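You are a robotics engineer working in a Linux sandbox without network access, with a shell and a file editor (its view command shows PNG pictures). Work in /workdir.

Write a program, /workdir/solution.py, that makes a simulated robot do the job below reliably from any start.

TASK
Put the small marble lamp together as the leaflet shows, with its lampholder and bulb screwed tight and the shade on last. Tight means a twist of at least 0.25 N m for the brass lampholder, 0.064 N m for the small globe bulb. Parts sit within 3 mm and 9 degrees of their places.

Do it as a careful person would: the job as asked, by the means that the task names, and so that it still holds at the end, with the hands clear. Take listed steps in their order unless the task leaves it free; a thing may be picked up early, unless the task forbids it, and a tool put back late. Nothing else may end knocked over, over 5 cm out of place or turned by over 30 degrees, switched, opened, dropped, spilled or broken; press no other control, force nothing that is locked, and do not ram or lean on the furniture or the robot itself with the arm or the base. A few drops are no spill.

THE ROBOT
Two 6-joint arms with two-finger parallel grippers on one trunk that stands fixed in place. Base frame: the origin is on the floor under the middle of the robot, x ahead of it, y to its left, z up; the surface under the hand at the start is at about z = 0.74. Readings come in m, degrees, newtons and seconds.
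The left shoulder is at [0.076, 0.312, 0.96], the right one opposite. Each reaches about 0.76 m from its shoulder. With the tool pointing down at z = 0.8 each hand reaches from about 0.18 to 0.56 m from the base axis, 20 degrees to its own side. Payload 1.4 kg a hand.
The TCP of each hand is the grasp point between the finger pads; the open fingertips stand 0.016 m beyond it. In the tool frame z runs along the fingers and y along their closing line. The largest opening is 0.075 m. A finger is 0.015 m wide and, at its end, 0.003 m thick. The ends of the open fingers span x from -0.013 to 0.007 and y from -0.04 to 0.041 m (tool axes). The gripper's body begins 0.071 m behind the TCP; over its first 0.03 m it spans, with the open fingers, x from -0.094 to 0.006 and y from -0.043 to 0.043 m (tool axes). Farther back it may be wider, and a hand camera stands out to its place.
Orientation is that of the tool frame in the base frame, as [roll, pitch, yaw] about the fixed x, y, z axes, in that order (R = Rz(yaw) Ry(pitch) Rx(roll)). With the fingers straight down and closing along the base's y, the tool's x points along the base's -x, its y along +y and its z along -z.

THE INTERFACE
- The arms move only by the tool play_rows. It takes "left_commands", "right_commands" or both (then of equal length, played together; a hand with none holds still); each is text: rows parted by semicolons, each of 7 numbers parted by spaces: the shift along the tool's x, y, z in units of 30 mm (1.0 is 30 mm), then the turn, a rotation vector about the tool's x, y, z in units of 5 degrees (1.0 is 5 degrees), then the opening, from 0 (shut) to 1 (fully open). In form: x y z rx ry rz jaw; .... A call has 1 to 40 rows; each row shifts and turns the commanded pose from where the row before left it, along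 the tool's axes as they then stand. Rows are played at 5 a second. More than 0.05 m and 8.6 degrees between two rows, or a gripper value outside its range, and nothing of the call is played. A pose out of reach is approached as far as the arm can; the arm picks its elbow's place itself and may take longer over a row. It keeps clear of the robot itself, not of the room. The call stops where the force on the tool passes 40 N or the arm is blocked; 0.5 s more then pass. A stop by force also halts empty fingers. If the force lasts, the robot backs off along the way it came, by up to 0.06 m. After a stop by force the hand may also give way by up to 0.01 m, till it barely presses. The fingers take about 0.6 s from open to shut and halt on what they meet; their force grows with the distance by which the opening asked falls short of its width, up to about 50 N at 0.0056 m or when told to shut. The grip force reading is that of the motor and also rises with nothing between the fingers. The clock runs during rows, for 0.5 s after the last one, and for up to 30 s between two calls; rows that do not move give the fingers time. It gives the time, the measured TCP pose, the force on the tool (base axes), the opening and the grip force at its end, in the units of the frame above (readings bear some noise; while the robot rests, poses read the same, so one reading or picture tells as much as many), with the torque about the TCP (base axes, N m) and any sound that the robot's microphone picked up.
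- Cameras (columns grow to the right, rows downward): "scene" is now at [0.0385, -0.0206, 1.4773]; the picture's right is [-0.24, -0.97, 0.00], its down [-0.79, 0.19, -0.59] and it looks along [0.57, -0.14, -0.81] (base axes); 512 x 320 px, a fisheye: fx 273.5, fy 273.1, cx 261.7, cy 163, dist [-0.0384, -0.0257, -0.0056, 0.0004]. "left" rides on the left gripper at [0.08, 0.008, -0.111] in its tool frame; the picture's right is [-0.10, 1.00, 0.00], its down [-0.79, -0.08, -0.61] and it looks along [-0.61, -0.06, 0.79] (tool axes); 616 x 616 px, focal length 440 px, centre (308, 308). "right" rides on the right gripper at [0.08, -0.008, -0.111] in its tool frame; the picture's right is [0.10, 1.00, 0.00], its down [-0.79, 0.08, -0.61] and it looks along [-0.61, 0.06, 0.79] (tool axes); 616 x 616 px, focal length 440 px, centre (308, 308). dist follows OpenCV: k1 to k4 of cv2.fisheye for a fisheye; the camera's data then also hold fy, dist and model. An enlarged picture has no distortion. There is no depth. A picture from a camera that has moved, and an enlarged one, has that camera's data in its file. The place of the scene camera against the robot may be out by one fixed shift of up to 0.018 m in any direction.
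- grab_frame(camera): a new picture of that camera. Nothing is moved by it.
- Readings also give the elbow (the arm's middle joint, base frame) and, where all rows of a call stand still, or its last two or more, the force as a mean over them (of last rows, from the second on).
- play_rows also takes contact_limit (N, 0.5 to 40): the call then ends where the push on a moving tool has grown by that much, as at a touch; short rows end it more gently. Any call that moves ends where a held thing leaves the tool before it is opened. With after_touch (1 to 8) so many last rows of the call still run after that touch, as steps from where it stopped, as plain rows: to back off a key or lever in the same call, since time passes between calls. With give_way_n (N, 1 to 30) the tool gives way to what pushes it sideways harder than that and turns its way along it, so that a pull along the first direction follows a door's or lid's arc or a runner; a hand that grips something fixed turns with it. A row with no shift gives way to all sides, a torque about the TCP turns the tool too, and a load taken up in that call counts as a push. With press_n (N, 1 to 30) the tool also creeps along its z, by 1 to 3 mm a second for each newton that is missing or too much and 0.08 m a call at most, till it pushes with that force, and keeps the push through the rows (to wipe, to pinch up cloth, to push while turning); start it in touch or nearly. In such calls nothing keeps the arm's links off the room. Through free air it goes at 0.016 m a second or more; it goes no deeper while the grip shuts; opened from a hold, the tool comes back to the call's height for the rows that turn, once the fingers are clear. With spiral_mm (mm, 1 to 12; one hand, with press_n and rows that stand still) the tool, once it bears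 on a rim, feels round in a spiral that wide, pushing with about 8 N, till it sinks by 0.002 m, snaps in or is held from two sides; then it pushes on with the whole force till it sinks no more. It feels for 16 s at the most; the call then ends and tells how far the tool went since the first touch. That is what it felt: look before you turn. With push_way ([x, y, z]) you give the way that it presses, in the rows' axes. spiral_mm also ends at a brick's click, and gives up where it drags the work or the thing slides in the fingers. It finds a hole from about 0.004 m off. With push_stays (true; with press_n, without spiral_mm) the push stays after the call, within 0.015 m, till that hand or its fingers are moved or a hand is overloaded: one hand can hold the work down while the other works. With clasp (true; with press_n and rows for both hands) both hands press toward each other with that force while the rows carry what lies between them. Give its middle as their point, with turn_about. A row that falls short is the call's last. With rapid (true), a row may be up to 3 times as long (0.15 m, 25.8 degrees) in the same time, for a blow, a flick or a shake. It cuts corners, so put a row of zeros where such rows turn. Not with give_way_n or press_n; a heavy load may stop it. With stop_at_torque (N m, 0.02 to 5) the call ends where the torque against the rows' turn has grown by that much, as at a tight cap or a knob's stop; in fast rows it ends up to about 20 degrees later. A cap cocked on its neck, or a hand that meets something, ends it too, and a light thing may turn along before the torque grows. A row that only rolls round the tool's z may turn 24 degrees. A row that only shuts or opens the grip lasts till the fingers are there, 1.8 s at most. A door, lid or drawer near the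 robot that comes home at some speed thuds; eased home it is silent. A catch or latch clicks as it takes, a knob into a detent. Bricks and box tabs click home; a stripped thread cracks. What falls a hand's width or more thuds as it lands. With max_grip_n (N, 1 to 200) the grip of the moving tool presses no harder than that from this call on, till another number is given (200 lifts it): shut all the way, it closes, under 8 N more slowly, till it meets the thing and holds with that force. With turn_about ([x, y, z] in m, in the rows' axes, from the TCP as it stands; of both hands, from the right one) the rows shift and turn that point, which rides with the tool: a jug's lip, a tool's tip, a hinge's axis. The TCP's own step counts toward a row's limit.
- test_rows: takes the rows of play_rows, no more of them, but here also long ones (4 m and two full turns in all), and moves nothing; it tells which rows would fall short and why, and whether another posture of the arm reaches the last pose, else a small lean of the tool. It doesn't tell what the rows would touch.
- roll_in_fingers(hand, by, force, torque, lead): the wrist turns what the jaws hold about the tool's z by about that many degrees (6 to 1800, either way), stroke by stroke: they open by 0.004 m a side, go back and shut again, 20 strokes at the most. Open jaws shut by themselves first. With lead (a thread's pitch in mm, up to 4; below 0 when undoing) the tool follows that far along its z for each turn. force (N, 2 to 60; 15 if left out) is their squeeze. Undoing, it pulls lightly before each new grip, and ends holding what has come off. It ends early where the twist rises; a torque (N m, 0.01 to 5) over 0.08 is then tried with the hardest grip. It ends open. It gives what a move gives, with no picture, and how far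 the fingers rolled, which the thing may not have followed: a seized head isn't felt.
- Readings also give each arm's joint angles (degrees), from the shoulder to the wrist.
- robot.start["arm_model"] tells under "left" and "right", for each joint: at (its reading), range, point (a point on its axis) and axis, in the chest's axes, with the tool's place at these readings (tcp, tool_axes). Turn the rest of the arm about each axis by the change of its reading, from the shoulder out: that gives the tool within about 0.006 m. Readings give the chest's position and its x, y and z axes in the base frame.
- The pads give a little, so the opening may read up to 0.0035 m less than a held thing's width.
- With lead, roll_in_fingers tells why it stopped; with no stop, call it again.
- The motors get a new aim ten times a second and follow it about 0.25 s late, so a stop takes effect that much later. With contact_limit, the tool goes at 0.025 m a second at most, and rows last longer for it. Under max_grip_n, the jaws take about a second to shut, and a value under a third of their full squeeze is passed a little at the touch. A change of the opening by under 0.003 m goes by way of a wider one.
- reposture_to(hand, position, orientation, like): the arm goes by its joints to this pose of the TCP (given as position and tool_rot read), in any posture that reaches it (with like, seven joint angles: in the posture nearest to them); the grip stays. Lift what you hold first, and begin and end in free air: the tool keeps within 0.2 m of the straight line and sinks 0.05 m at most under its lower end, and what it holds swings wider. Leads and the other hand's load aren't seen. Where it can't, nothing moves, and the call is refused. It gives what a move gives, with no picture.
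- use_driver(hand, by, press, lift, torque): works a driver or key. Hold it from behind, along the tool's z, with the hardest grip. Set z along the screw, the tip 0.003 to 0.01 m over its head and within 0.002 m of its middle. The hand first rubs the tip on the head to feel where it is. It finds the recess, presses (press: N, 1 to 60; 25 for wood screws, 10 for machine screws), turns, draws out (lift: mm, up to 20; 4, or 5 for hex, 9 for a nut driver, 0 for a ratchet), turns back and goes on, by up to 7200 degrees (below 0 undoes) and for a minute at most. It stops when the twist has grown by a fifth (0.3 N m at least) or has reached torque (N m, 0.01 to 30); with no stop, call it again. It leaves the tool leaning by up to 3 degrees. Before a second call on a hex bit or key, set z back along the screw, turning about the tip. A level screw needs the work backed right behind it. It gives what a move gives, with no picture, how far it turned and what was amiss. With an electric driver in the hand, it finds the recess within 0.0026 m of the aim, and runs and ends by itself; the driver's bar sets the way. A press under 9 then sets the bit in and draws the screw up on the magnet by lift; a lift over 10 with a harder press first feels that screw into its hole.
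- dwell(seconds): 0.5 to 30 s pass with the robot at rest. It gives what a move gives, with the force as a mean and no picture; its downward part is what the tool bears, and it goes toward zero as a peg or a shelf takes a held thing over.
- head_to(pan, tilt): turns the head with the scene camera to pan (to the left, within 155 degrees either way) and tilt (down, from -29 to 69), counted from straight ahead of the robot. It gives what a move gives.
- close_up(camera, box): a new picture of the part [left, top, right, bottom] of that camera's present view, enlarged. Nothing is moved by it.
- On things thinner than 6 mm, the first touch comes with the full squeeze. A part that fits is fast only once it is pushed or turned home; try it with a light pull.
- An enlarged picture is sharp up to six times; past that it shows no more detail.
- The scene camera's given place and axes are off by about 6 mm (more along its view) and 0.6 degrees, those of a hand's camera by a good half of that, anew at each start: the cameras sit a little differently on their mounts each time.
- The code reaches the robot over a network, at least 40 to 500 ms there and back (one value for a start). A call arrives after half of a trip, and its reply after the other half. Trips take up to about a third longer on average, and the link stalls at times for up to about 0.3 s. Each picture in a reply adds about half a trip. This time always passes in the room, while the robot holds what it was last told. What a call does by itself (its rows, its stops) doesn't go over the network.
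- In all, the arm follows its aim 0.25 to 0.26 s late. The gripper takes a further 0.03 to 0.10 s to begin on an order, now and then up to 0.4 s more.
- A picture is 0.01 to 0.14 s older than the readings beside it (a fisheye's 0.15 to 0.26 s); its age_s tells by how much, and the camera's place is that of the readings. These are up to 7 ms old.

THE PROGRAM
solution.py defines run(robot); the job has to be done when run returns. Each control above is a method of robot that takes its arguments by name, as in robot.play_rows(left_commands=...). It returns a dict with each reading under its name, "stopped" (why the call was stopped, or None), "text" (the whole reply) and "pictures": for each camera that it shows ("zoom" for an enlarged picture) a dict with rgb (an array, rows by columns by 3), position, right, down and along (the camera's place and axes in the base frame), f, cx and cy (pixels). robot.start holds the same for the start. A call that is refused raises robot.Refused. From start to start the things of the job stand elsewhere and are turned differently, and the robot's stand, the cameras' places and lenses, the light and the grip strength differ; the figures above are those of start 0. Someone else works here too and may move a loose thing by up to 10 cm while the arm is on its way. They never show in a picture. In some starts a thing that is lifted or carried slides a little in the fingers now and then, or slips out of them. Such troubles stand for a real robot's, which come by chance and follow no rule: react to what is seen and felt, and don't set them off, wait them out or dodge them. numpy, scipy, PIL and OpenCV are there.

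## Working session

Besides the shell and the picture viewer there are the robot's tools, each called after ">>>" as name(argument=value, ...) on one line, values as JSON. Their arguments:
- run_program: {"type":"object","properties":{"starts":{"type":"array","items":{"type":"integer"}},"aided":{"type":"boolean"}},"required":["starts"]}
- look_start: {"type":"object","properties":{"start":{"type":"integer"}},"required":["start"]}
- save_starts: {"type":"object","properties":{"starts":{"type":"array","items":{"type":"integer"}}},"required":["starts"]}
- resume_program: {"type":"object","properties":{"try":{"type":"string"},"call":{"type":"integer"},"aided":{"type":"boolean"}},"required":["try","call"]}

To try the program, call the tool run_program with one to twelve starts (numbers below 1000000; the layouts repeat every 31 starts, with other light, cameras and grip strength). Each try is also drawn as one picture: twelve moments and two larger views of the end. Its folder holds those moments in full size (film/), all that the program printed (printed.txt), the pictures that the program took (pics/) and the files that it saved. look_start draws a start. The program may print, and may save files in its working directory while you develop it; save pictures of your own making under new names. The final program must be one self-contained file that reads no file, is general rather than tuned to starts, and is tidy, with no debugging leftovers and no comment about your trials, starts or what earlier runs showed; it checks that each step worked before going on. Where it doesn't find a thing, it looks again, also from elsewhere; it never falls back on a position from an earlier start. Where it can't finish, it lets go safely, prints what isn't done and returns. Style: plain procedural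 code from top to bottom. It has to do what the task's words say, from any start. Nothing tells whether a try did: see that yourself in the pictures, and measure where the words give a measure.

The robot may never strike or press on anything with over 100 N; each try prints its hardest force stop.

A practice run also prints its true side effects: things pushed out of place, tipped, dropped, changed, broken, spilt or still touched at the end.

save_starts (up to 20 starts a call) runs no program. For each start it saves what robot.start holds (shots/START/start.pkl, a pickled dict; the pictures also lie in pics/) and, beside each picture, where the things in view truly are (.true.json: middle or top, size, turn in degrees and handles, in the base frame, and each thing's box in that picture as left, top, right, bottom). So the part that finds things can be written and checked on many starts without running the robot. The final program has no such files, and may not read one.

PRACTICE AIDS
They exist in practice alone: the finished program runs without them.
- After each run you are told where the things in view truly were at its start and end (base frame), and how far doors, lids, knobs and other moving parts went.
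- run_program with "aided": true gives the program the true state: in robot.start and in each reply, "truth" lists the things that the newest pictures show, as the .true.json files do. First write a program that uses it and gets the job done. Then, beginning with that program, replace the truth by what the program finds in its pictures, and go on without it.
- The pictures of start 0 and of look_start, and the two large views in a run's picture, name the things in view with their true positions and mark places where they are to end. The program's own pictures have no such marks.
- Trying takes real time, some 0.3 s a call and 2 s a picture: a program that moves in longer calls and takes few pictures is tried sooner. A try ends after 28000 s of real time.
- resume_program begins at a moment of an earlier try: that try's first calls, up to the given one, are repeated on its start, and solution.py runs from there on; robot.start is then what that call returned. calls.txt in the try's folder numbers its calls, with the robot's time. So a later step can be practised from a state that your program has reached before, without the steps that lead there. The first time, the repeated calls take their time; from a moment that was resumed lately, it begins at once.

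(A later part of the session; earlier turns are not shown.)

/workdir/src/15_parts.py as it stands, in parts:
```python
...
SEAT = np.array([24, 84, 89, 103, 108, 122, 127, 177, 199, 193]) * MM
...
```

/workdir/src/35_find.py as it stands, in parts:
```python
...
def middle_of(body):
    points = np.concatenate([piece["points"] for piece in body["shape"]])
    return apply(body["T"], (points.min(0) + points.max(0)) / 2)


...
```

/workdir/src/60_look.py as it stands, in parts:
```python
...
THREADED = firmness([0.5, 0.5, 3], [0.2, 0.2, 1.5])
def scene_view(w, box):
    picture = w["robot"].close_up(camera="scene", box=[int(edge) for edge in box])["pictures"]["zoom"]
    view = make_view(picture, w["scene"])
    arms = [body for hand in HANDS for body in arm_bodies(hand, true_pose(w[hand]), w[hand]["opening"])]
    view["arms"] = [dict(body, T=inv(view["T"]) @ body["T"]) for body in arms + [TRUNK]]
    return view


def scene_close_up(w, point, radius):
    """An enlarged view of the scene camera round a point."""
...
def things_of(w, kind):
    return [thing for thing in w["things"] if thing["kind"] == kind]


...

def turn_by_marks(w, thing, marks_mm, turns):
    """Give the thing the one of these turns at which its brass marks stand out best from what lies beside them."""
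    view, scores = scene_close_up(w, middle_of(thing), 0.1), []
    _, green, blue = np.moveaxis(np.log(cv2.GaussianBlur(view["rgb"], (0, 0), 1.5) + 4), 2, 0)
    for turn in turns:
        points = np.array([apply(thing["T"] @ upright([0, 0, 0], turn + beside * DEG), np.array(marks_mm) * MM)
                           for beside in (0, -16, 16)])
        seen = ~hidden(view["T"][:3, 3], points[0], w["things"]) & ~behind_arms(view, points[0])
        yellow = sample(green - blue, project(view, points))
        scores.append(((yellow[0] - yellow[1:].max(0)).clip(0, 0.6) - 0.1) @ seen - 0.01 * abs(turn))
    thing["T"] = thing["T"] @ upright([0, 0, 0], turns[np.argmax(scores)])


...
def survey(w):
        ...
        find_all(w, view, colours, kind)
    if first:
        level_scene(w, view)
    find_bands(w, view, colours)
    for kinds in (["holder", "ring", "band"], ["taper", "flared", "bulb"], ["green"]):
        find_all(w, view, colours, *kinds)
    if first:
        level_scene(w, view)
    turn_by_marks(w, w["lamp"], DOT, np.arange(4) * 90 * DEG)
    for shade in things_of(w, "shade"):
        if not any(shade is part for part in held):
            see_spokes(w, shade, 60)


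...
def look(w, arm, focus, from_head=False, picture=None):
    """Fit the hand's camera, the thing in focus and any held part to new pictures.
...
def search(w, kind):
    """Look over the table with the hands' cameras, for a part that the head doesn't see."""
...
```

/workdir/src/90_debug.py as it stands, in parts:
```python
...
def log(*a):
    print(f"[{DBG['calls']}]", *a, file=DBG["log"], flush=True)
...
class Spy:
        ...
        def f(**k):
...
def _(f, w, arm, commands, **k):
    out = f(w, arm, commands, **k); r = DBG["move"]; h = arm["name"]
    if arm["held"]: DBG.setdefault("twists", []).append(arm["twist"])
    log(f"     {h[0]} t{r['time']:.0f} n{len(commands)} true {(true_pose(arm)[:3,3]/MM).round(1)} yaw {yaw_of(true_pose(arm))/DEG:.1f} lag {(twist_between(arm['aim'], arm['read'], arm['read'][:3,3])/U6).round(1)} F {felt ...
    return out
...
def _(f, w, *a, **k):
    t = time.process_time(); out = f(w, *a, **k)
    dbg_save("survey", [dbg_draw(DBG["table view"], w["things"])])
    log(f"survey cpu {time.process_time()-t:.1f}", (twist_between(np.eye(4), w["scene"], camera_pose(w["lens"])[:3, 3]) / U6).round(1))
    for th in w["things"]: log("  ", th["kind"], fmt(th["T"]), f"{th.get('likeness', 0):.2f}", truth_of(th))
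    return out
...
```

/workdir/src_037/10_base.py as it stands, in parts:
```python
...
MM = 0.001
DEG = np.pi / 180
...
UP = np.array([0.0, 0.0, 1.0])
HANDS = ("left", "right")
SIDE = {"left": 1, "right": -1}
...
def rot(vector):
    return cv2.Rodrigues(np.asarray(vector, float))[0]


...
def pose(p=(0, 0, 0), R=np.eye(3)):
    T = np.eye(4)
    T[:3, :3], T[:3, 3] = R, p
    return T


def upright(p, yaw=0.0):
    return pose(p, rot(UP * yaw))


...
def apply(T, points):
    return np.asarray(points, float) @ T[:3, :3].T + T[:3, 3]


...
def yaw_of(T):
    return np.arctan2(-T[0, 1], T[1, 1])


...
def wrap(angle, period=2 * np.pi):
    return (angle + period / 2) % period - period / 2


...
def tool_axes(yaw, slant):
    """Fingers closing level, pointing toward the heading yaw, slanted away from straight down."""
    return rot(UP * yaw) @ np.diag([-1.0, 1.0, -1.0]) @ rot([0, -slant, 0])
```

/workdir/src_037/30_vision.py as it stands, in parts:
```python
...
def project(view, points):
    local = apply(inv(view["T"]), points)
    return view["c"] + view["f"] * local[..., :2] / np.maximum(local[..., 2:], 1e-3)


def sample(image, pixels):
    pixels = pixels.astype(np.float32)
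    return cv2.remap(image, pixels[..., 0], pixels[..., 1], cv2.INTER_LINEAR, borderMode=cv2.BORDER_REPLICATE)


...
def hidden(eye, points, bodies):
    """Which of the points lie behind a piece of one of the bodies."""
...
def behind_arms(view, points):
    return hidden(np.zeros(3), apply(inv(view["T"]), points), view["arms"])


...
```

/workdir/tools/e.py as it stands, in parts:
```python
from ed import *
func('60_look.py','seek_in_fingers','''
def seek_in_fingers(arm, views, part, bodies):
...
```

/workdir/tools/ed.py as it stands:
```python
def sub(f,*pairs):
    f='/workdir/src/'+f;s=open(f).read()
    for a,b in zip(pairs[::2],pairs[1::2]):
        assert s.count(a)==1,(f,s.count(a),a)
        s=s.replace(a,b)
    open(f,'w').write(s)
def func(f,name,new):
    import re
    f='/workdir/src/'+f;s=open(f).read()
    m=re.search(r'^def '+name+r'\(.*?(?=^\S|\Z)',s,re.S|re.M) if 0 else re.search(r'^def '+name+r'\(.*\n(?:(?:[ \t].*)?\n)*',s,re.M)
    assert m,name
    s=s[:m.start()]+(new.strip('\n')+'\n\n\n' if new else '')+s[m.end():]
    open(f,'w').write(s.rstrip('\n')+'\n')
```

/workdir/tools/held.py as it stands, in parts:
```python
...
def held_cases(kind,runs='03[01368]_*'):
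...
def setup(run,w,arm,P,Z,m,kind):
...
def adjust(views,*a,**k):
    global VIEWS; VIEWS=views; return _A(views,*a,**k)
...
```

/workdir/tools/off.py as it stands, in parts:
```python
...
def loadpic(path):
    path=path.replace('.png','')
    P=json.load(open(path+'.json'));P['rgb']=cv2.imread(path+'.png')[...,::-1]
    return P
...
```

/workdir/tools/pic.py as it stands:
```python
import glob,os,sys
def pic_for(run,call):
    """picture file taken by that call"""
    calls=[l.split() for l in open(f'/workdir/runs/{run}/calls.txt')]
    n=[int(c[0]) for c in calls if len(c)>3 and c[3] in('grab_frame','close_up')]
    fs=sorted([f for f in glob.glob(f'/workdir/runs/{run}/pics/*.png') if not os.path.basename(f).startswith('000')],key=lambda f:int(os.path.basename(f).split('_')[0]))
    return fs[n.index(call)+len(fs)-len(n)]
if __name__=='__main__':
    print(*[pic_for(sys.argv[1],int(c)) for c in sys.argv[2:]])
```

```bash
cd /workdir; for r in runs/03[1378]_*; do echo "== $r"; grep -h "spokes" $r/log.txt | grep -v "z \[0.74" | sed -E 's/TRUE \[[^]]*\]//; s/diff.*//' | cut -c1-90; done 2>/dev/null | head -150
```

```text
== runs/031_start0
== runs/031_start1
== runs/031_start10
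[717] spokes 120.2 -> 120.2   yaw -82.0 tilt 2 z [1.026, 1.12] 
[724] spokes 120.0 -> 120.0   yaw -83.0 tilt 1 z [1.007, 1.099] 
[729] spokes 120.3 -> 120.3   yaw -83.0 tilt 0 z [1.011, 1.102] 
[750] spokes 119.3 -> 126.8   yaw -83.0 tilt 0 z [0.933, 1.023] 
[759] spokes 126.8 -> 126.8   yaw -83.0 tilt 0 z [0.933, 1.023] 
[783] spokes 118.5 -> 119.5   yaw -90.0 tilt 0 z [0.933, 1.023] 
== runs/031_start11
== runs/031_start12
[688] spokes 120.3 -> 124.3   yaw 154.0 tilt 1 z [1.021, 1.115] 
[692] spokes 120.0 -> 121.0   yaw 150.0 tilt 0 z [1.012, 1.103] 
[713] spokes 119.8 -> 120.8   yaw 150.0 tilt 0 z [0.933, 1.023] 
== runs/031_start14
== runs/031_start2
[689] spokes 120.6 -> 120.6   yaw 38.0 tilt 1 z [1.024, 1.117] 
[694] spokes 119.8 -> 119.8   yaw 37.0 tilt 0 z [1.01, 1.101] 
[715] spokes 120.2 -> 126.2   yaw 37.0 tilt 0 z [0.933, 1.023] 
[724] spokes 126.2 -> 126.2   yaw 37.0 tilt 0 z [0.933, 1.023] 
[745] spokes 120.2 -> 134.2   yaw 45.0 tilt 0 z [0.933, 1.023] 
[754] spokes 134.2 -> 134.2   yaw 45.0 tilt 0 z [0.933, 1.023] 
[773] spokes 119.2 -> 127.2   yaw 39.0 tilt 0 z [0.933, 1.023] 
[782] spokes 127.2 -> 127.7   yaw 39.0 tilt 0 z [0.933, 1.023] 
[801] spokes 121.2 -> 136.2   yaw 47.0 tilt 0 z [0.933, 1.023] 
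[810] spokes 136.2 -> 136.2   yaw 47.0 tilt 0 z [0.933, 1.023] 
[828] spokes 117.8 -> 130.8   yaw 41.0 tilt 0 z [0.933, 1.023] 
[837] spokes 130.8 -> 130.8   yaw 41.0 tilt 0 z [0.933, 1.023] 
[855] spokes 119.3 -> 136.8   yaw 46.0 tilt 0 z [0.933, 1.023] 
== runs/031_start3
== runs/031_start5
[730] spokes 0.4 -> 4.9   yaw -85.0 tilt 3 z [1.026, 1.125] 
[735] spokes 0.0 -> -0.5   yaw -90.0 tilt 1 z [1.01, 1.102] 
[743] spokes -0.3 -> -0.3   yaw -90.0 tilt 1 z [1.009, 1.102] 
[764] spokes -0.8 -> 0.7   yaw -90.0 tilt 0 z [0.933, 1.023] 
== runs/031_start6
[792] spokes 122.0 -> 130.5   yaw 41.0 tilt 2 z [1.016, 1.114] 
[797] spokes 120.9 -> 120.9   yaw 31.0 tilt 1 z [1.007, 1.099] 
[821] spokes 119.6 -> 121.6   yaw 30.0 tilt 0 z [0.933, 1.023] 
== runs/031_start7
[748] spokes 0.9 -> 0.9   yaw 158.0 tilt 1 z [1.025, 1.12] 
[753] spokes 0.4 -> 0.4   yaw 158.0 tilt 1 z [1.011, 1.103] 
[757] spokes 0.4 -> 0.4   yaw 157.0 tilt 1 z [1.011, 1.104] 
[761] spokes 0.5 -> 0.5   yaw 157.0 tilt 1 z [1.01, 1.103] 
[802] spokes 0.2 -> 0.2   yaw 157.0 tilt 1 z [1.028, 1.121] 
[809] spokes 0.6 -> 0.6   yaw 157.0 tilt 1 z [1.012, 1.104] 
[812] spokes 0.7 -> 0.7   yaw 157.0 tilt 1 z [1.012, 1.104] 
[833] spokes -0.0 -> 7.5   yaw 157.0 tilt 0 z [0.933, 1.023] 
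[842] spokes 7.5 -> 7.5   yaw 157.0 tilt 0 z [0.933, 1.023] 
[860] spokes -1.1 -> 2.9   yaw 153.0 tilt 0 z [0.933, 1.023] 
== runs/031_start8
[680] spokes 120.2 -> 124.7   yaw 154.0 tilt 1 z [1.028, 1.122] 
[685] spokes 120.3 -> 120.3   yaw 150.0 tilt 1 z [1.01, 1.102] 
[706] spokes 120.9 -> 120.9   yaw 150.0 tilt 0 z [0.933, 1.023] 
== runs/033_start0
== runs/033_start1
[699] spokes 0.3 -> 0.3   yaw 153.0 tilt 0 z [1.027, 1.119] 
[704] spokes -0.2 -> -0.2   yaw 153.0 tilt 1 z [1.009, 1.102] 
[734] spokes 0.2 -> 2.7   yaw 153.0 tilt 0 z [0.933, 1.023] 
== runs/033_start11
[672] spokes 120.1 -> 127.1   yaw 157.0 tilt 1 z [1.026, 1.119] 
[678] spokes 120.0 -> 120.5   yaw 150.0 tilt 0 z [1.011, 1.103] 
[702] spokes 119.1 -> 120.1   yaw 150.0 tilt 0 z [0.933, 1.023] 
== runs/033_start14
== runs/033_start2
[674] spokes 119.9 -> 119.9   yaw 32.0 tilt 1 z [1.025, 1.118] 
[679] spokes 120.3 -> 120.3   yaw 32.0 tilt 0 z [1.008, 1.099] 
[683] spokes 120.4 -> 120.4   yaw 32.0 tilt 0 z [1.009, 1.1] 
[711] spokes 119.8 -> 120.3   yaw 31.0 tilt 0 z [0.933, 1.023] 
== runs/033_start3
[733] spokes 0.3 -> 4.8   yaw -85.0 tilt 2 z [1.024, 1.12] 
[738] spokes -0.1 -> -0.1   yaw -90.0 tilt 1 z [1.01, 1.102] 
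[763] spokes -0.7 -> 0.3   yaw -90.0 tilt 0 z [0.933, 1.023] 
== runs/037_start13
== runs/037_start15
== runs/037_start4
== runs/037_start9
== runs/038_start31
[662] spokes 119.4 -> 119.4   yaw 31.0 tilt 1 z [1.026, 1.118] 
[668] spokes 120.2 -> 120.2   yaw 31.0 tilt 0 z [1.009, 1.099] 
[676] spokes 119.7 -> 119.7   yaw 31.0 tilt 0 z [1.009, 1.1] 
[679] spokes 119.7 -> 119.7   yaw 31.0 tilt 0 z [1.009, 1.1] 
[711] spokes 120.3 -> 121.8   yaw 31.0 tilt 0 z [0.933, 1.023] 
== runs/038_start35
[673] spokes 119.3 -> 121.8   yaw 32.0 tilt 1 z [1.026, 1.118] 
[678] spokes 119.5 -> 138.0   yaw 30.0 tilt 1 z [1.008, 1.101] 
[682] spokes 119.8 -> 119.8   yaw 12.0 tilt 1 z [1.01, 1.103] 
[705] spokes 118.9 -> 98.9   yaw 9.0 tilt 0 z [0.933, 1.023] 
[714] spokes 98.9 -> 98.9   yaw 9.0 tilt 0 z [0.933, 1.023] 
[738] spokes 119.3 -> 99.8   yaw 4.0 tilt 0 z [0.933, 1.023] 
[747] spokes 99.8 -> 92.3   yaw 4.0 tilt 0 z [0.933, 1.023] 
[769] spokes 119.4 -> 99.4   yaw 8.0 tilt 0 z [0.933, 1.023] 
[778] spokes 99.4 -> 98.4   yaw 8.0 tilt 0 z [0.933, 1.023] 
[802] spokes 118.2 -> 111.2   yaw 4.0 tilt 0 z [0.933, 1.023] 
[811] spokes 111.2 -> 93.2   yaw 4.0 tilt 0 z [0.933, 1.023] 
[835] spokes 120.3 -> 100.3   yaw 7.0 tilt 0 z [0.933, 1.023] 
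[844] spokes 100.3 -> 95.8   yaw 7.0 tilt 0 z [0.933, 1.023] 
[868] spokes 119.0 -> 99.0   yaw 3.0 tilt 0 z [0.933, 1.023] 
[877] spokes 99.0 -> 92.0   yaw 3.0 tilt 0 z [0.933, 1.023] 
[905] spokes 119.5 -> 99.5   yaw 6.0 tilt 0 z [0.933, 1.023] 
[914] spokes 99.5 -> 96.5   yaw 6.0 tilt 0 z [0.933, 1.023] 
[943] spokes 118.7 -> 111.2   yaw 3.0 tilt 0 z [0.933, 1.023] 
== runs/038_start40
[758] spokes 119.6 -> 125.1   yaw -85.0 tilt 4 z [1.021, 1.125] 
[763] spokes 119.8 -> 119.8   yaw -90.0 tilt 1 z [1.01, 1.102] 
[798] spokes 119.3 -> 99.3   yaw -90.0 tilt 0 z [0.933, 1.023] 
[807] spokes 99.3 -> 98.3   yaw -90.0 tilt 0 z [0.933, 1.023] 
[833] spokes 120.4 -> 123.9   yaw -86.0 tilt 0 z [0.933, 1.023] 
== runs/038_start44
[664] spokes 121.4 -> 121.4   yaw 32.0 tilt 2 z [1.024, 1.12] 
[669] spokes 121.2 -> 121.2   yaw 32.0 tilt 0 z [1.008, 1.099] 
[673] spokes 120.6 -> 120.6   yaw 31.0 tilt 0 z [1.008, 1.098] 
[700] spokes 120.9 -> 122.9   yaw 32.0 tilt 0 z [0.933, 1.023] 
== runs/038_start45
== runs/038_start46
```

```bash
cd /workdir; python3 tools/mont.py v/a.png 3 520 $(python3 tools/pic.py 038_start35 678 682 802) $(python3 tools/pic.py 038_start40 798 807) $(python3 tools/pic.py 038_start35 943); cat tools/mont.py; cat src/40_arm.py
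```

```text
import sys, cv2, numpy as np
def mont(files, out, cols=2, size=None, label=True):
    ims=[]
    for f in files:
        im=cv2.imread(f) if isinstance(f,str) else f
        if size: 
            s=size/max(im.shape[:2]); im=cv2.resize(im,None,fx=s,fy=s,interpolation=cv2.INTER_AREA if s<1 else cv2.INTER_CUBIC)
        im=im.copy()
        if label and isinstance(f,str): cv2.putText(im,'/'.join(f.split('/')[-3::2]),(3,12),0,0.4,(0,255,255),1)
        ims.append(im)
    h=max(i.shape[0] for i in ims); w=max(i.shape[1] for i in ims)
    rows=(len(ims)+cols-1)//cols
    M=np.zeros((rows*h,cols*w,3),np.uint8)
    for k,i in enumerate(ims):
        M[(k//cols)*h:(k//cols)*h+i.shape[0],(k%cols)*w:(k%cols)*w+i.shape[1]]=i
    cv2.imwrite(out,M)
if __name__=='__main__':
    mont(sys.argv[4:],sys.argv[1],int(sys.argv[2]),int(sys.argv[3]) or None)

# ---------------------------------------------------------------- the arm's geometry

JOINT_LOW = np.array([-148, -88, 2, -88, -88, -118]) * DEG
JOINT_HIGH = np.array([148, 118, 175, 88, 88, 118]) * DEG


def joints_for(hand, T):
    """Joint angles for tool poses, the points (base, shoulder, elbow, wrist, hand's root) and the joints' axes."""
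    p, x, z = T[..., :3, 3], T[..., :3, 0], T[..., :3, 2]
    base = np.array([0.06, 0.3 * SIDE[hand], 0.96]) + 0 * p
    root = p - 0.044 * x - 0.1663 * z
    out = unit((root - base) * [1, 1, 0])
    side = np.cross(UP, out)
    swing = (z * side).sum(-1)
    link = unit(z - swing[..., None] * side)
    wrist, shoulder = root - 0.074 * link, base + 0.02 * out
    ahead, above = ((wrist - shoulder) * out).sum(-1), (wrist - shoulder)[..., 2]
    span, upper, fore = np.hypot(ahead, above), 0.264, np.hypot(0.245, 0.06)
    lift = np.arctan2(ahead, above) - np.arccos(np.clip((upper ** 2 + span ** 2 - fore ** 2) / (2 * upper * span), -1, 1))
    bend = np.arccos(np.clip((span ** 2 - upper ** 2 - fore ** 2) / (2 * upper * fore), -1, 1)) + np.arctan2(0.06, 0.245)
    pitch = wrap(np.arctan2((link * out).sum(-1), link[..., 2]) - lift - bend)
    hinge = np.cross(link, side)
    roll = np.arctan2((np.cross(-hinge, x) * z).sum(-1), -(hinge * x).sum(-1))
    elbow = shoulder + upper * (np.sin(lift)[..., None] * out + np.cos(lift)[..., None] * UP)
    angles = np.stack([np.arctan2(out[..., 1], out[..., 0]), lift, bend, pitch, np.arcsin(swing.clip(-1, 1)), roll], -1)
    return angles, np.stack([base, shoulder, elbow, wrist, root, root], -2), np.stack([UP + 0 * p, side, side, side, hinge, z], -2)


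def joint_room(arm, T):
    """How far the nearest joint reads from its end, or the elbow from being stretched out."""
    angles = joints_for(arm["name"], T)[0] + arm["misread"]
    return np.minimum(np.minimum(angles - JOINT_LOW, JOINT_HIGH - angles).min(-1), (angles[..., 2] - 24 * DEG) / 2)


def within_range(hand, T):
    """The pose, turned on its spot as far as it takes to keep the joints off their ends."""
    for _ in range(4):
        angles, _, axes = joints_for(hand, T)
        T = pose(T[:3, 3], rot((angles.clip(JOINT_LOW + DEG, JOINT_HIGH - DEG) - angles) @ axes) @ T[:3, :3])
    return T


def finger_shape(side):
    levels = [(17, -7, 4), (-14, -31, 10), (-38, -44, 20), (-71, -94, 28)]
    return [solid([(x, side * y, z) for z, far, thick in pair for x in (far, 7) for y in (-0.3, thick)])
            for pair in zip(levels, levels[1:])]


def finger_lines(side):
    """A finger's outline as the hand's own camera sees it."""
    return [wire(*[(6, side * y, z) for y, z in ((0.5, 16), (2, 16), (3, 13.7), (8.6, -14), (18.7, -38))]),
            wire((-5.5, 0, 15.2), (-13, 0, 7.5), (-27, 0, -11), (-40, 0, -35))]


FINGERS = [finger_shape(1), finger_shape(-1)]
FINGER_LINES = [finger_lines(1), finger_lines(-1)]
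PALM = [box((-94, 6), (-50, 50), (-100, -56)), box((-76, -12), (-32, 32), (-200, -100))]
STICK = [box((-12, 78), (-12, 12), (-126, -112)), box((74, 102), (-20, 20), (-135, -107))]
LINKS = [[square((70, -35), (70, 300))],
         [solid([(x, y, z) for z, top in ((-35, -90), (285, -35)) for x in (top, 35) for y in (-35, 35)])],
         [square((70, -35), (70, 110)), box((-85, -30), (-32, 32), (42, 106))]]
TRUNK = {"shape": [box((-200, 150), (-400, 400), (860, 890))], "T": np.eye(4)}
CAMERA = np.array([0.08, 0, -0.111])


def fingers_at(T, opening, shapes=FINGERS):
    return [{"shape": shape, "T": T @ pose([0, side * opening / 2, 0])} for shape, side in zip(shapes, (1, -1))]


def hand_bodies(T, opening):
    return [{"shape": PALM, "T": T}] + fingers_at(T, opening)


def arm_bodies(hand, T, opening):
    _, points, axes = joints_for(hand, T)
    ways = unit(points[2:5] - points[1:4])
    links = [{"shape": shape, "T": pose(p, np.c_[np.cross(axes[1], z), axes[1], z])}
             for shape, p, z in zip(LINKS, points[1:4], ways)]
    return hand_bodies(T, opening) + [{"shape": STICK, "T": T}] + links


def hand_balls(opening):
    """Balls (x, y, z, radius) that fill the hand, in the tool's frame."""
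    fingers = [(x, side * (opening / MM / 2 + r), z, r) for side in (1, -1)
               for z, far, r, n in ((14, -5, 2, 3), (5, -13, 2.7, 4), (-6, -20, 3.6, 4), (-18, -27, 5, 4),
                                    (-32, -32, 8, 3), (-50, -70, 12, 4)) for x in np.linspace(6 - r, far, n)]
    palm = [(x, y, -80, 18) for x in (-10, -44, -78) for y in (-36, -12, 12, 36)]
    body = [(-44, 0, z, 40) for z in (-110, -140, -170)]
    camera = [(x, 0, -119, 10) for x in (10, 30, 50, 70)] + [(88, y, -121, 15) for y in (-8, 8)]
    return np.array(fingers + palm + body + camera) * MM


def clearance(centres, radii, bodies):
    """For each set of balls, the least gap to the bodies; gaps over 5 cm aren't told apart."""
    gaps = np.full(centres.shape[:-1], 0.05) + radii
    for body in bodies:
        local = apply(inv(body["T"]), centres)
        for piece in body["shape"]:
            if piece["hides"]:
                near = ((local - piece["middle"]) ** 2).sum(-1) < (piece["radius"] + gaps) ** 2
                planes = piece["planes"]
                gaps[near] = np.minimum(gaps[near], (local[near] @ planes[:, :3].T + planes[:, 3]).max(-1))
    return (gaps - radii).min(-1)


def room(arm, poses, balls, bodies):
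    """The arm's gap to the bodies at each pose; below zero also where its camera would meet its upper arm."""
    poses = np.asarray(poses)
    _, points, axes = joints_for(arm["name"], poses)
    links = [points[:, k] + share * (points[:, k + 1] - points[:, k]) for k, share in
             ((1, 0.7), (2, 0), (2, 0.25), (2, 0.5), (2, 0.75), (3, 0), (3, 0.5))] + [points[:, 4] + 0.055 * axes[:, 4]]
    centres = np.concatenate([poses[:, None, :3, 3] + balls[:, :3] @ poses[:, :3, :3].transpose(0, 2, 1),
                              np.stack(links, 1)], 1)
    radii = np.r_[balls[:, 3], np.full(len(links), 0.045)]
    bulky = radii > 0.009
    table = (centres[:, bulky, 2] - radii[bulky]).min(1) - TABLE
    beyond = (centres - TRUNK["shape"][0]["points"].max(0)).clip(0)
    trunk = (np.hypot(beyond[..., 0], beyond[..., 2]) - radii).min(1) - 0.018
    camera = poses[:, :3, 3] + poses[:, :3, :3] @ CAMERA
    upper_arm = points[:, 1:2] + np.linspace(-0.4, 1, 15)[:, None] * (points[:, 2:3] - points[:, 1:2])
    own = np.linalg.norm(upper_arm - camera[:, None], axis=2).min(1) - 0.075
    gap = np.min([clearance(centres, radii, bodies), table, trunk], axis=0)
    return np.where(own > 0, gap, -1.0)


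def jacobian(hand, T, about):
    _, points, axes = joints_for(hand, T)
    return np.vstack([np.cross(axes, about - points).T, axes.T])


def error_model(hand, T, load, about):
    """The twist about a point that each unknown error of the arm gives to its camera.

    The errors are: joint offsets, joint scales, joint sag under weight, the place of the whole arm,
    a remainder that holds only near the present pose and, last, the camera's place on the hand.
    """
    def shifted(point, axes=np.eye(3)):
        return np.block([[axes, np.cross(axes.T, about - point).T], [np.zeros((3, 3)), axes]])

    angles, points, axes = joints_for(hand, T)
    J = jacobian(hand, T, about)
    weights = [(15, points[1:3].mean(0)), (10, points[2:4].mean(0)), (4.5, points[3:5].mean(0)), (4, points[4]),
               (7, apply(T, [-0.042, 0, -0.085])), (load, T[:3, 3])]
    torques = [sum(np.cross(at - points[j], -UP * weight) @ axes[j] for weight, at in weights[j - 1:]) for j in range(1, 5)]
    return np.hstack([J, J * (angles - [0, 0.4, 1.8, 0.6, 0, 0]), J[:, 1:5] * torques, shifted(points[0]),
                      shifted(T[:3, 3]), shifted(apply(T, CAMERA), T[:3, :3])])


ERROR_SPREAD = np.r_[[2.2 * DEG] * 6, [0.6 * DEG] * 6, np.array([0.1, 0.1, 0.6, 1]) * DEG,
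                     np.array([15, 15, 6]) * MM, np.array([0.4, 0.4, 0.8]) * DEG,
                     [1.2 * MM] * 3, [0.3 * DEG] * 3, [4 * MM] * 3, [0.45 * DEG] * 3]
NEARBY, MOUNT = slice(-12, -6), slice(-6, None)
```

View /workdir/v/a.png

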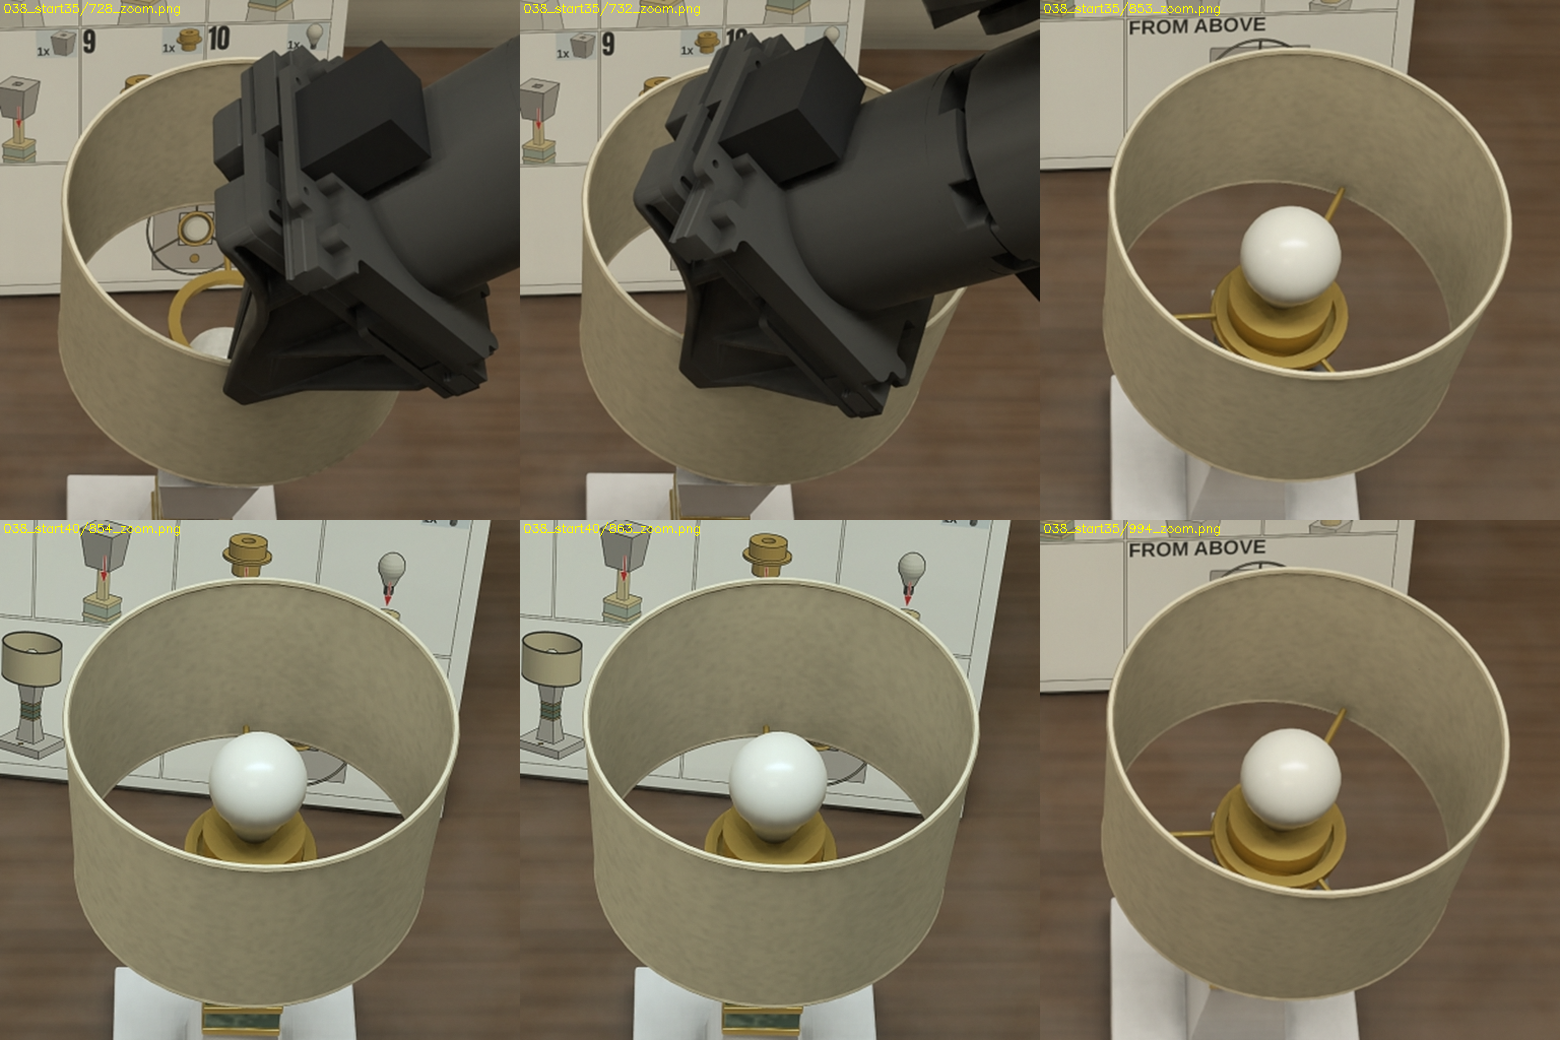

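```bash
cd /workdir; ls runs/038_start35/o06[67]* runs/038_start35/o070* runs/038_start40/o07[5-9]*; python3 tools/mont.py v/a.png 2 780 runs/038_start35/o0677_look.jpg runs/038_start35/o070[0-4]_look.jpg runs/038_start40/o0762_look.jpg runs/038_start40/o079[0-7]_look.jpg runs/031_start2/o0693_look.jpg runs/031_start7/o0752_look.jpg
```

```text
runs/038_start35/o0660_look.jpg
runs/038_start35/o0665_look.jpg
runs/038_start35/o0672_look.jpg
runs/038_start35/o0677_look.jpg
runs/038_start35/o0702_look.jpg
runs/038_start40/o0751_look.jpg
runs/038_start40/o0757_look.jpg
runs/038_start40/o0762_look.jpg
runs/038_start40/o0796_look.jpg
```

View /workdir/v/a.png

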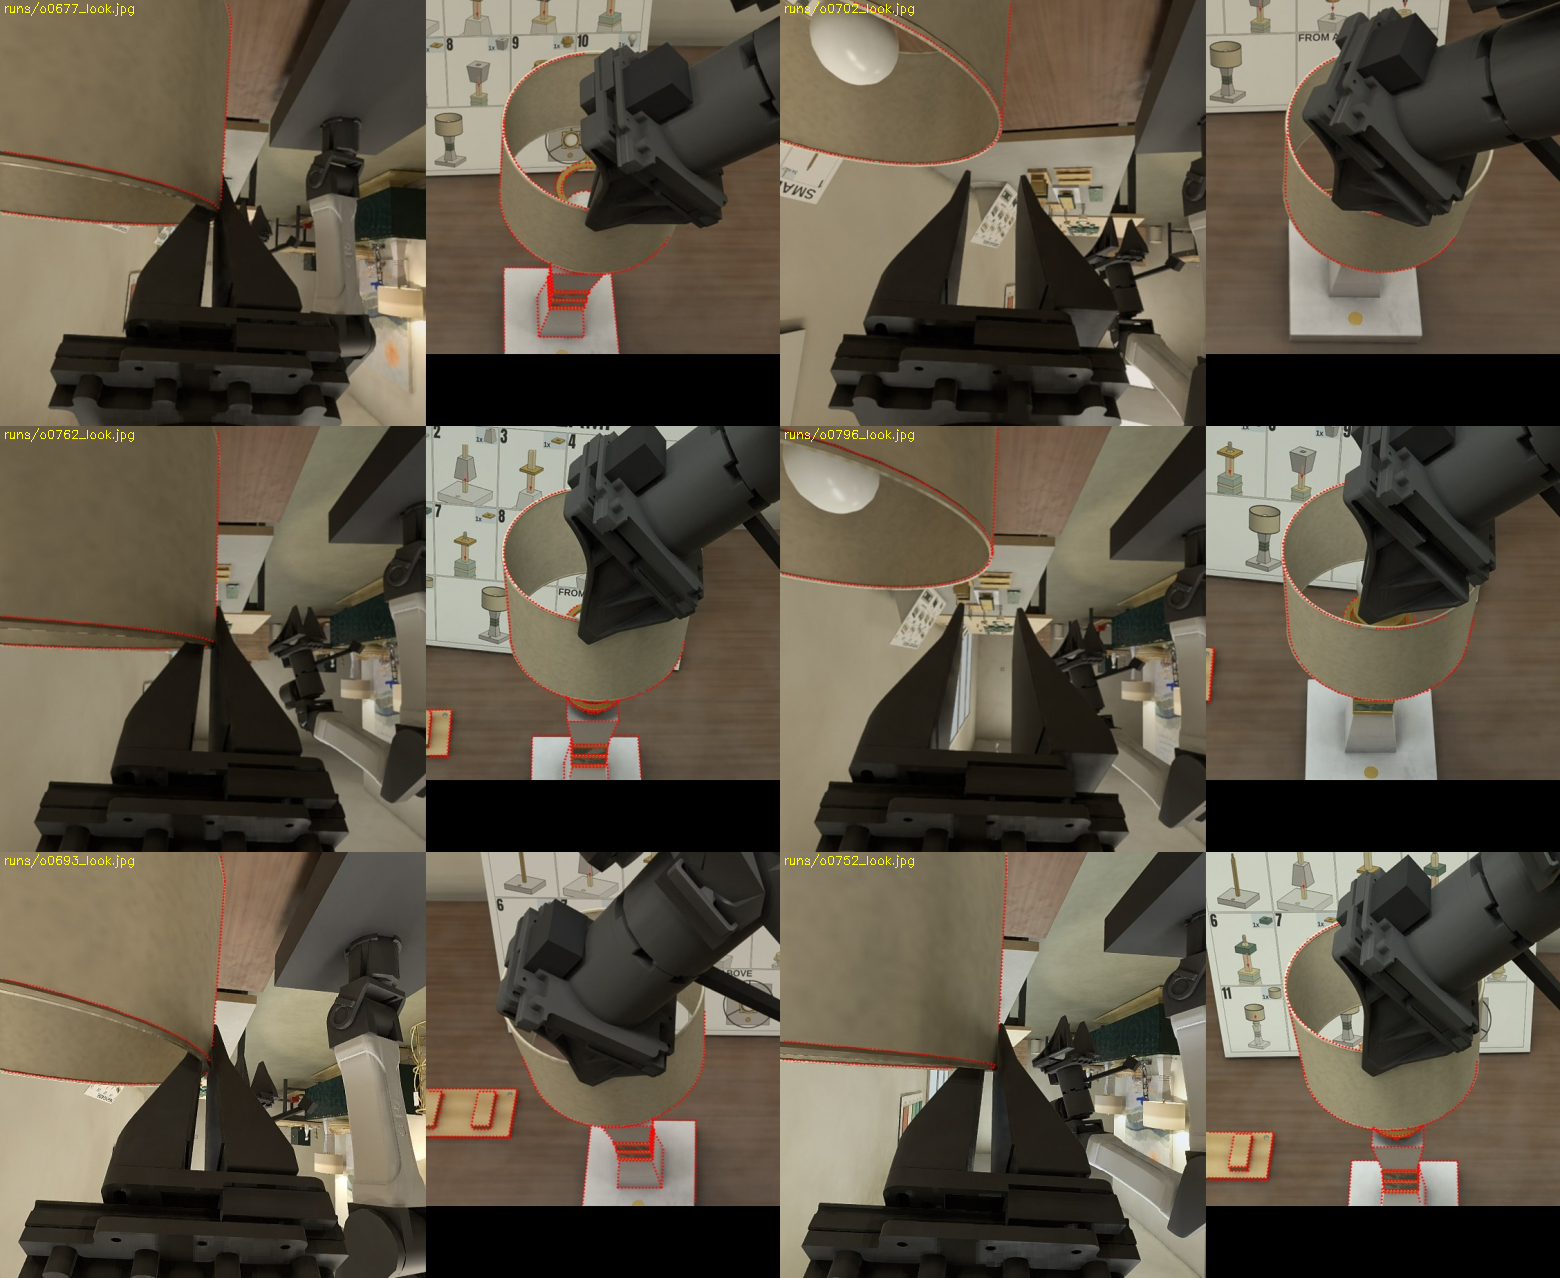

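```bash
cd /workdir/tools; cat ed.py; cat > t30.py <<'EOF'
# collect spoke cases: (view, things, shade, true yaw in model convention, where)
exec(open('held.py').read())
out=[]
def park_both(w):
    for h in HANDS:
        w[h]['read']=pose([0.17,0.56*SIDE[h],0.98],tool_axes(50*DEG*SIDE[h],20*DEG)); w[h]['held']=None
def mkview(w,Z):
    class R:
        def close_up(s,**k): return {'pictures':{'zoom':Z}}
    w['robot']=R(); return scene_view(w,[0,0,1,1])
for d in sorted(glob.glob('/workdir/runs/03[0138]_*')):
    run=os.path.basename(d); L=open(d+'/log.txt').read()
    if not os.path.exists(d+'/pics/000_left.json'): continue
    sts=sorted(glob.glob(f'{d}/state_*_[0-9].pkl'),key=lambda f:int(f.split('_')[-2]))
    for m in re.finditer(r"\[(\d+)\] spokes (\S+) -> (\S+) +TRUE \[(.*?)\] yaw (\S+) tilt (\S+) z \[(\S+),",L):
        c=int(m[1]); z=float(m[7]); ty=float(m[5])-30; cen=np.array(m[4].split(','),float)
        try: Z=loadpic(pic_for(run,c))
        except Exception: continue
        if z<0.75 and c<30 and sts:
            w=pickle.load(open(sts[0],'rb'))[0]; park_both(w); sh=things_of(w,'shade')[0]; where='table'
        elif 0.92<z<0.94:
            w=pickle.load(open(sts[-1],'rb'))[0]; park_both(w); sh=things_of(w,'shade')[0]; where='lamp'
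            sh['T']=w['lamp']['T']@upright(UP*SEAT[9],float(m[2])*DEG)
            v=mkview(w,Z); adjust([v],[sh],[],[(sh,None,sh['T'],THREADED)],middle_of(sh))
        else: continue
        v=mkview(w,Z)
        out.append((run,c,where,{k:v[k] for k in('rgb','T','f','c','arms')},w['things'],sh,ty))
for run,c,w,arm,P,Z,m in held_cases('shade','03[138]_*'):
    L=open(f'/workdir/runs/{run}/log.txt').read()
    s=re.search(r"\[%d\] spokes (\S+) -> (\S+) +TRUE \[(.*?)\] yaw (\S+)"%(c+1),L)
    if not s: continue
    sh=setup(run,w,arm,P,Z,m,'shade'); arm.setdefault('misread',np.zeros(6)); ok=look(w,arm,w['lamp'],True,P)
    v=mkview(w,loadpic(pic_for(run,c+1)))
    out.append((run,c+1,'held',{k:v[k] for k in('rgb','T','f','c','arms')},w['things'],sh,float(s[4])-30))
for o in out: o[3]['rgb']=o[3]['rgb'].astype(np.uint8)
pickle.dump(out,open('/workdir/v/spokes.pkl','wb')); print(len(out))
EOF
time python3 t30.py
```

```text
def sub(f,*pairs):
    f='/workdir/src/'+f;s=open(f).read()
    for a,b in zip(pairs[::2],pairs[1::2]):
        assert s.count(a)==1,(f,s.count(a),a)
        s=s.replace(a,b)
    open(f,'w').write(s)
def func(f,name,new):
    import re
    f='/workdir/src/'+f;s=open(f).read()
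    m=re.search(r'^def '+name+r'\(.*?(?=^\S|\Z)',s,re.S|re.M) if 0 else re.search(r'^def '+name+r'\(.*\n(?:(?:[ \t].*)?\n)*',s,re.M)
    assert m,name
    s=s[:m.start()]+(new.strip('\n')+'\n\n\n' if new else '')+s[m.end():]
    open(f,'w').write(s.rstrip('\n')+'\n')
111
real	0m20.434s
user	0m15.081s
sys	0m0.797s
```

```bash
cd /workdir/tools; python3 - <<'EOF'
from ed import *
func('60_look.py','turn_by_marks','''
def turn_by_marks(w, thing, marks, turns):
    """Give the thing the one of these turns at which its brass marks stand out best, if they clearly do."""
    view, scores = scene_close_up(w, middle_of(thing), 0.1), []
    _, green, blue = np.moveaxis(np.log(cv2.GaussianBlur(view["rgb"], (0, 0), 1.5) + 4), 2, 0)
    for turn in turns:
        points = apply(thing["T"] @ upright([0, 0, 0], turn), marks * MM)
        seen = ~hidden(view["T"][:3, 3], points[0], w["things"]) & ~behind_arms(view, points[0])
        yellow = sample(green - blue, project(view, points))
        scores.append((np.tanh((yellow[0] - yellow[1:].max(0)).clip(0) / 0.3) - 0.4) @ seen - 2 * abs(turn))
    if max(scores) > 2.5:
        thing["T"] = thing["T"] @ upright([0, 0, 0], turns[np.argmax(scores)])
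    return scores
''')
s=open('/workdir/src/20_shapes.py').read()
s=s[:s.index('DOT = ')]+'''
# Points on the foot's brass dot and on the shade's spokes, and on either side of them.
DOT = np.array([[(x, side, 24.5) for x in np.linspace(-48, -42, 30)] for side in (0, -13, 13)])
SPOKES = np.array([[rot(UP * turn * DEG) @ (x, side, 7.5) for turn in (0, 120, 240) for x in np.r_[33:66:2, 66:73:0.5]]
                   for side in (0, -4, 4)])
'''
open('/workdir/src/20_shapes.py','w').write(s)
sub('60_look.py','DOT, np.arange(4) * 90 * DEG','DOT, np.arange(-1, 3) * 90 * DEG')
EOF
cat > t31.py <<'EOF'
exec(open('off.py').read())
C=pickle.load(open('/workdir/v/spokes.pkl','rb'))
for run,c,where,v,things,sh,ty in sorted(C,key=lambda o:o[2]):
    v['rgb']=v['rgb'].astype(np.float32); scene_close_up=lambda *a:v
    w={'things':things}; e0=wrap(yaw_of(sh['T'])/DEG-ty,120)
    turns=np.arange(-60,60,0.5)*DEG
    s=np.array(turn_by_marks(w,sh,SPOKES,turns)); e=wrap(yaw_of(sh['T'])/DEG-ty,120)
    wrong=np.abs(wrap(e0+turns/DEG,120))>5
    print(where,run,c,f'{e0:5.1f} -> {e:5.1f}  right {s[~wrong].max():5.1f} wrong {s[wrong].max():5.1f}','  <<<' if abs(e)>3.5 else '')
EOF
python3 t31.py | pr -2 -t -w 160
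```

```text
held 031_start10 717  -9.2 ->  -9.2  right  -0.2 wrong	 0.0   <<<		lamp 031_start2 855 -17.6 ->  -0.1  right   6.2 wrong  -6.7
held 031_start10 724  -7.1 ->  -7.1  right  -0.1 wrong	 0.0   <<<		lamp 031_start5 764  -1.0 ->   0.0  right   7.0 wrong  -5.1
held 031_start10 729  -7.4 ->  -7.4  right  -0.1 wrong	 0.0   <<<		lamp 031_start6 821  -0.8 ->   0.7  right   7.9 wrong  -5.1
held 031_start12 688  -4.4 ->  -0.4  right  12.3 wrong	-0.6			lamp 031_start7 833  -7.2 ->  -7.2  right  -1.1 wrong  -3.3   <<<
held 031_start12 692   0.2 ->	0.2  right  12.1 wrong	-0.4			lamp 031_start7 842   0.7 ->   0.7  right  -0.0 wrong  -3.0
held 031_start2 689  -7.8 ->  -7.8  right  -0.1 wrong	0.0   <<<		lamp 031_start7 860  -4.5 ->  -4.5  right  -0.3 wrong  -2.3   <<<
held 031_start2 694  -7.1 ->  -7.1  right  -0.1 wrong	0.0   <<<		lamp 031_start8 706   0.1 ->   0.1  right  -0.7 wrong  -2.2
held 031_start5 730  -4.7 ->  -0.2  right  13.2 wrong  -0.7			lamp 033_start1 734  -1.8 ->  -0.3  right   5.1 wrong  -5.1
held 031_start5 735  -0.0 ->  -0.0  right   1.5 wrong  -0.3			lamp 033_start11 702  -0.7 ->  -0.2  right   5.7 wrong	-5.0
held 031_start5 743   0.0 ->   0.0  right   1.2 wrong  -0.2			lamp 033_start2 711  -0.7 ->  -0.7  right   5.1 wrong  -6.4
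held 031_start6 792 -10.8 ->  -0.3  right  14.1 wrong  -0.5			lamp 033_start3 763  -0.8 ->  -0.8  right   7.7 wrong  -5.3
held 031_start6 797   0.0 ->   0.0  right   0.0 wrong  -0.2			lamp 038_start31 711  -1.0 ->  -1.0  right   1.7 wrong	-3.0
held 031_start7 748  -7.1 ->  -7.1  right  -0.1 wrong	0.0   <<<		lamp 038_start35 705  20.1 ->  -0.9  right   6.2 wrong	-7.1
held 031_start7 753  -7.6 ->  -7.6  right  -0.1 wrong	0.0   <<<		lamp 038_start35 714  -0.3 ->  -0.8  right   7.9 wrong	-8.2
held 031_start7 757  -6.6 ->  -6.6  right  -0.1 wrong	0.0   <<<		lamp 038_start35 738  24.1 ->  -1.4  right   7.1 wrong	-7.6
held 031_start7 761  -6.6 ->  -6.6  right  -0.1 wrong	0.0   <<<		lamp 038_start35 747   5.6 ->  -1.4  right   8.2 wrong	-7.2
held 031_start7 802  -6.4 ->  -6.4  right  -0.1 wrong	0.0   <<<		lamp 038_start35 769  21.3 ->  -0.2  right   6.2 wrong	-7.5
held 031_start7 809  -6.4 ->  -6.4  right  -0.1 wrong	0.0   <<<		lamp 038_start35 778   1.6 ->	0.1  right   6.8 wrong	-7.7
held 031_start7 812  -6.5 ->  -6.5  right  -0.1 wrong	0.0   <<<		lamp 038_start35 802  22.9 ->  -1.6  right   7.4 wrong	-7.2
held 031_start8 680  -6.2 ->   0.8  right   8.5 wrong	0.0			lamp 038_start35 811  17.0 ->  -1.5  right   8.0 wrong	-6.4
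held 031_start8 685   0.6 ->   0.6  right   0.0 wrong  -0.2			lamp 038_start35 835  23.2 ->  -0.3  right   6.1 wrong	-7.5
held 033_start1 699  -2.5 ->  -2.5  right   0.0 wrong  -0.1			lamp 038_start35 844   2.7 ->  -0.8  right   5.8 wrong	-6.4
held 033_start1 704  -2.3 ->  -2.3  right   0.0 wrong  -0.1			lamp 038_start35 868  25.1 ->  -0.9  right   6.5 wrong	-7.4
held 033_start11 672  -8.7 ->  -0.2  right  13.0 wrong	-0.9			lamp 038_start35 877   5.7 ->  -0.8  right   7.8 wrong	-7.6
held 033_start11 678  -0.4 ->	0.6  right  12.8 wrong	-0.6			lamp 038_start35 905  23.5 ->	0.5  right   5.9 wrong	-7.6
held 033_start2 674  -2.7 ->  -2.7  right   0.0 wrong  -0.1			lamp 038_start35 914   4.0 ->	0.5  right   6.0 wrong	-6.8
held 033_start2 679  -1.1 ->  -1.1  right   0.0 wrong  -0.1			lamp 038_start35 943  25.0 ->  -1.0  right   7.2 wrong	-7.5
held 033_start2 683  -1.3 ->  -1.3  right   0.0 wrong  -0.1			lamp 038_start40 798  -1.2 ->  -1.2  right  -2.6 wrong	-2.9
held 033_start3 733  -4.6 ->  -0.6  right  14.1 wrong  -1.0			lamp 038_start40 807 -22.1 -> -22.1  right  -3.4 wrong	-2.6   <<<
held 033_start3 738  -0.2 ->  -0.2  right  13.8 wrong  -0.6			lamp 038_start40 833  -4.2 ->  -0.2  right   3.7 wrong	-2.8
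held 038_start31 662  -1.3 ->  -1.3  right   0.0 wrong	-0.1			lamp 038_start44 700  -0.5 ->  -0.5  right  -2.1 wrong	-2.2
held 038_start31 668   0.1 ->	0.1  right  -0.1 wrong	-0.2			table 031_start0 12   0.0 ->  -0.5  right  12.0 wrong -10.7
held 038_start31 676  -0.1 ->  -0.1  right  -0.1 wrong	-0.2			table 031_start1 13  -1.5 ->  -0.5  right  11.1 wrong -10.6
held 038_start31 679  -0.1 ->  -0.1  right  -0.1 wrong	-0.2			table 031_start10 13  -1.2 ->  -0.2  right   6.8 wrong -10.5
held 038_start35 673  -3.0 ->  -0.5  right  13.9 wrong	-1.1			table 031_start11 12  -1.6 ->  -0.1  right   5.9 wrong -10.5
held 038_start35 678  -0.2 ->  -0.2  right  -6.5 wrong	-0.3			table 031_start12 12   0.5 ->	0.5  right   9.4 wrong -10.3
held 038_start35 682  18.1 ->  18.1  right  -0.5 wrong	 0.0   <<<		table 031_start14 12   0.2 ->  -0.3  right  10.5 wrong -13.5
held 038_start40 758  -9.1 ->  -0.1  right   9.4 wrong	-0.2			table 031_start2 12  -0.9 ->  -0.9  right  17.7 wrong -11.5
held 038_start40 763   0.0 ->	0.0  right   0.0 wrong	-0.2			table 031_start3 12   0.9 ->   0.4  right  11.6 wrong -10.7
held 038_start44 664  -1.3 ->  -1.3  right   0.0 wrong	-0.1			table 031_start5 13   0.7 ->   0.7  right   7.9 wrong -11.2
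held 038_start44 669  -1.2 ->  -1.2  right   0.0 wrong	-0.1			table 031_start6 12  -1.2 ->  -0.2  right   5.7 wrong -10.9
held 038_start44 673  -1.1 ->  -1.1  right   0.0 wrong	-0.1			table 031_start7 13  -1.3 ->  -0.8  right  15.6 wrong -11.5
lamp 031_start10 750  -7.8 ->  -0.3  right   5.3 wrong	-4.3			table 031_start8 12  -0.1 ->  -0.1  right  15.4 wrong -11.4
lamp 031_start10 759   0.1 ->  -0.4  right   4.7 wrong	-5.0			table 033_start0 12   0.2 ->  -0.3  right  11.7 wrong -10.7
lamp 031_start10 783  -1.7 ->  -0.2  right   3.8 wrong	-4.8			table 033_start1 13  -0.9 ->  -0.4  right  11.1 wrong -10.7
lamp 031_start12 713  -0.4 ->	0.1  right   4.5 wrong	-4.2			table 033_start11 12  -1.1 ->  -0.1  right   6.2 wrong -10.5
lamp 031_start2 715  -7.1 ->  -0.6  right   7.7 wrong  -5.6			table 033_start14 12   0.3 ->  -0.2  right  11.0 wrong -13.5
lamp 031_start2 724  -1.1 ->  -0.6  right   7.0 wrong  -5.3			table 033_start2 12  -0.9 ->  -0.9  right  17.5 wrong -11.4
lamp 031_start2 745 -15.6 ->  -0.1  right   6.7 wrong  -6.8			table 033_start3 12   1.0 ->   0.5  right  11.6 wrong -10.7
lamp 031_start2 754  -0.9 ->  -0.4  right   7.2 wrong  -6.0			table 038_start31 12   0.3 ->  -0.2  right  11.9 wrong -10.7
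lamp 031_start2 773  -9.5 ->  -1.0  right   8.6 wrong  -6.7			table 038_start35 13  -2.1 ->  -1.6  right   8.5 wrong -10.9
lamp 031_start2 782  -1.9 ->  -0.9  right   7.6 wrong  -7.3			table 038_start40 13  -0.9 ->	0.1  right   8.2 wrong -10.6
lamp 031_start2 801 -16.6 ->  -0.1  right   7.3 wrong  -7.4			table 038_start44 13   0.7 ->	0.2  right  10.9 wrong -10.7
lamp 031_start2 810  -0.7 ->   0.3  right   7.6 wrong  -6.0			table 038_start45 12   0.4 ->  -0.1  right  13.9 wrong -13.6
lamp 031_start2 828 -12.7 ->  -0.2  right   7.2 wrong  -6.8			table 038_start46 13   0.4 ->	0.4  right  10.2 wrong -10.6
lamp 031_start2 837   0.3 ->  -0.2  right   7.6 wrong  -7.6
```

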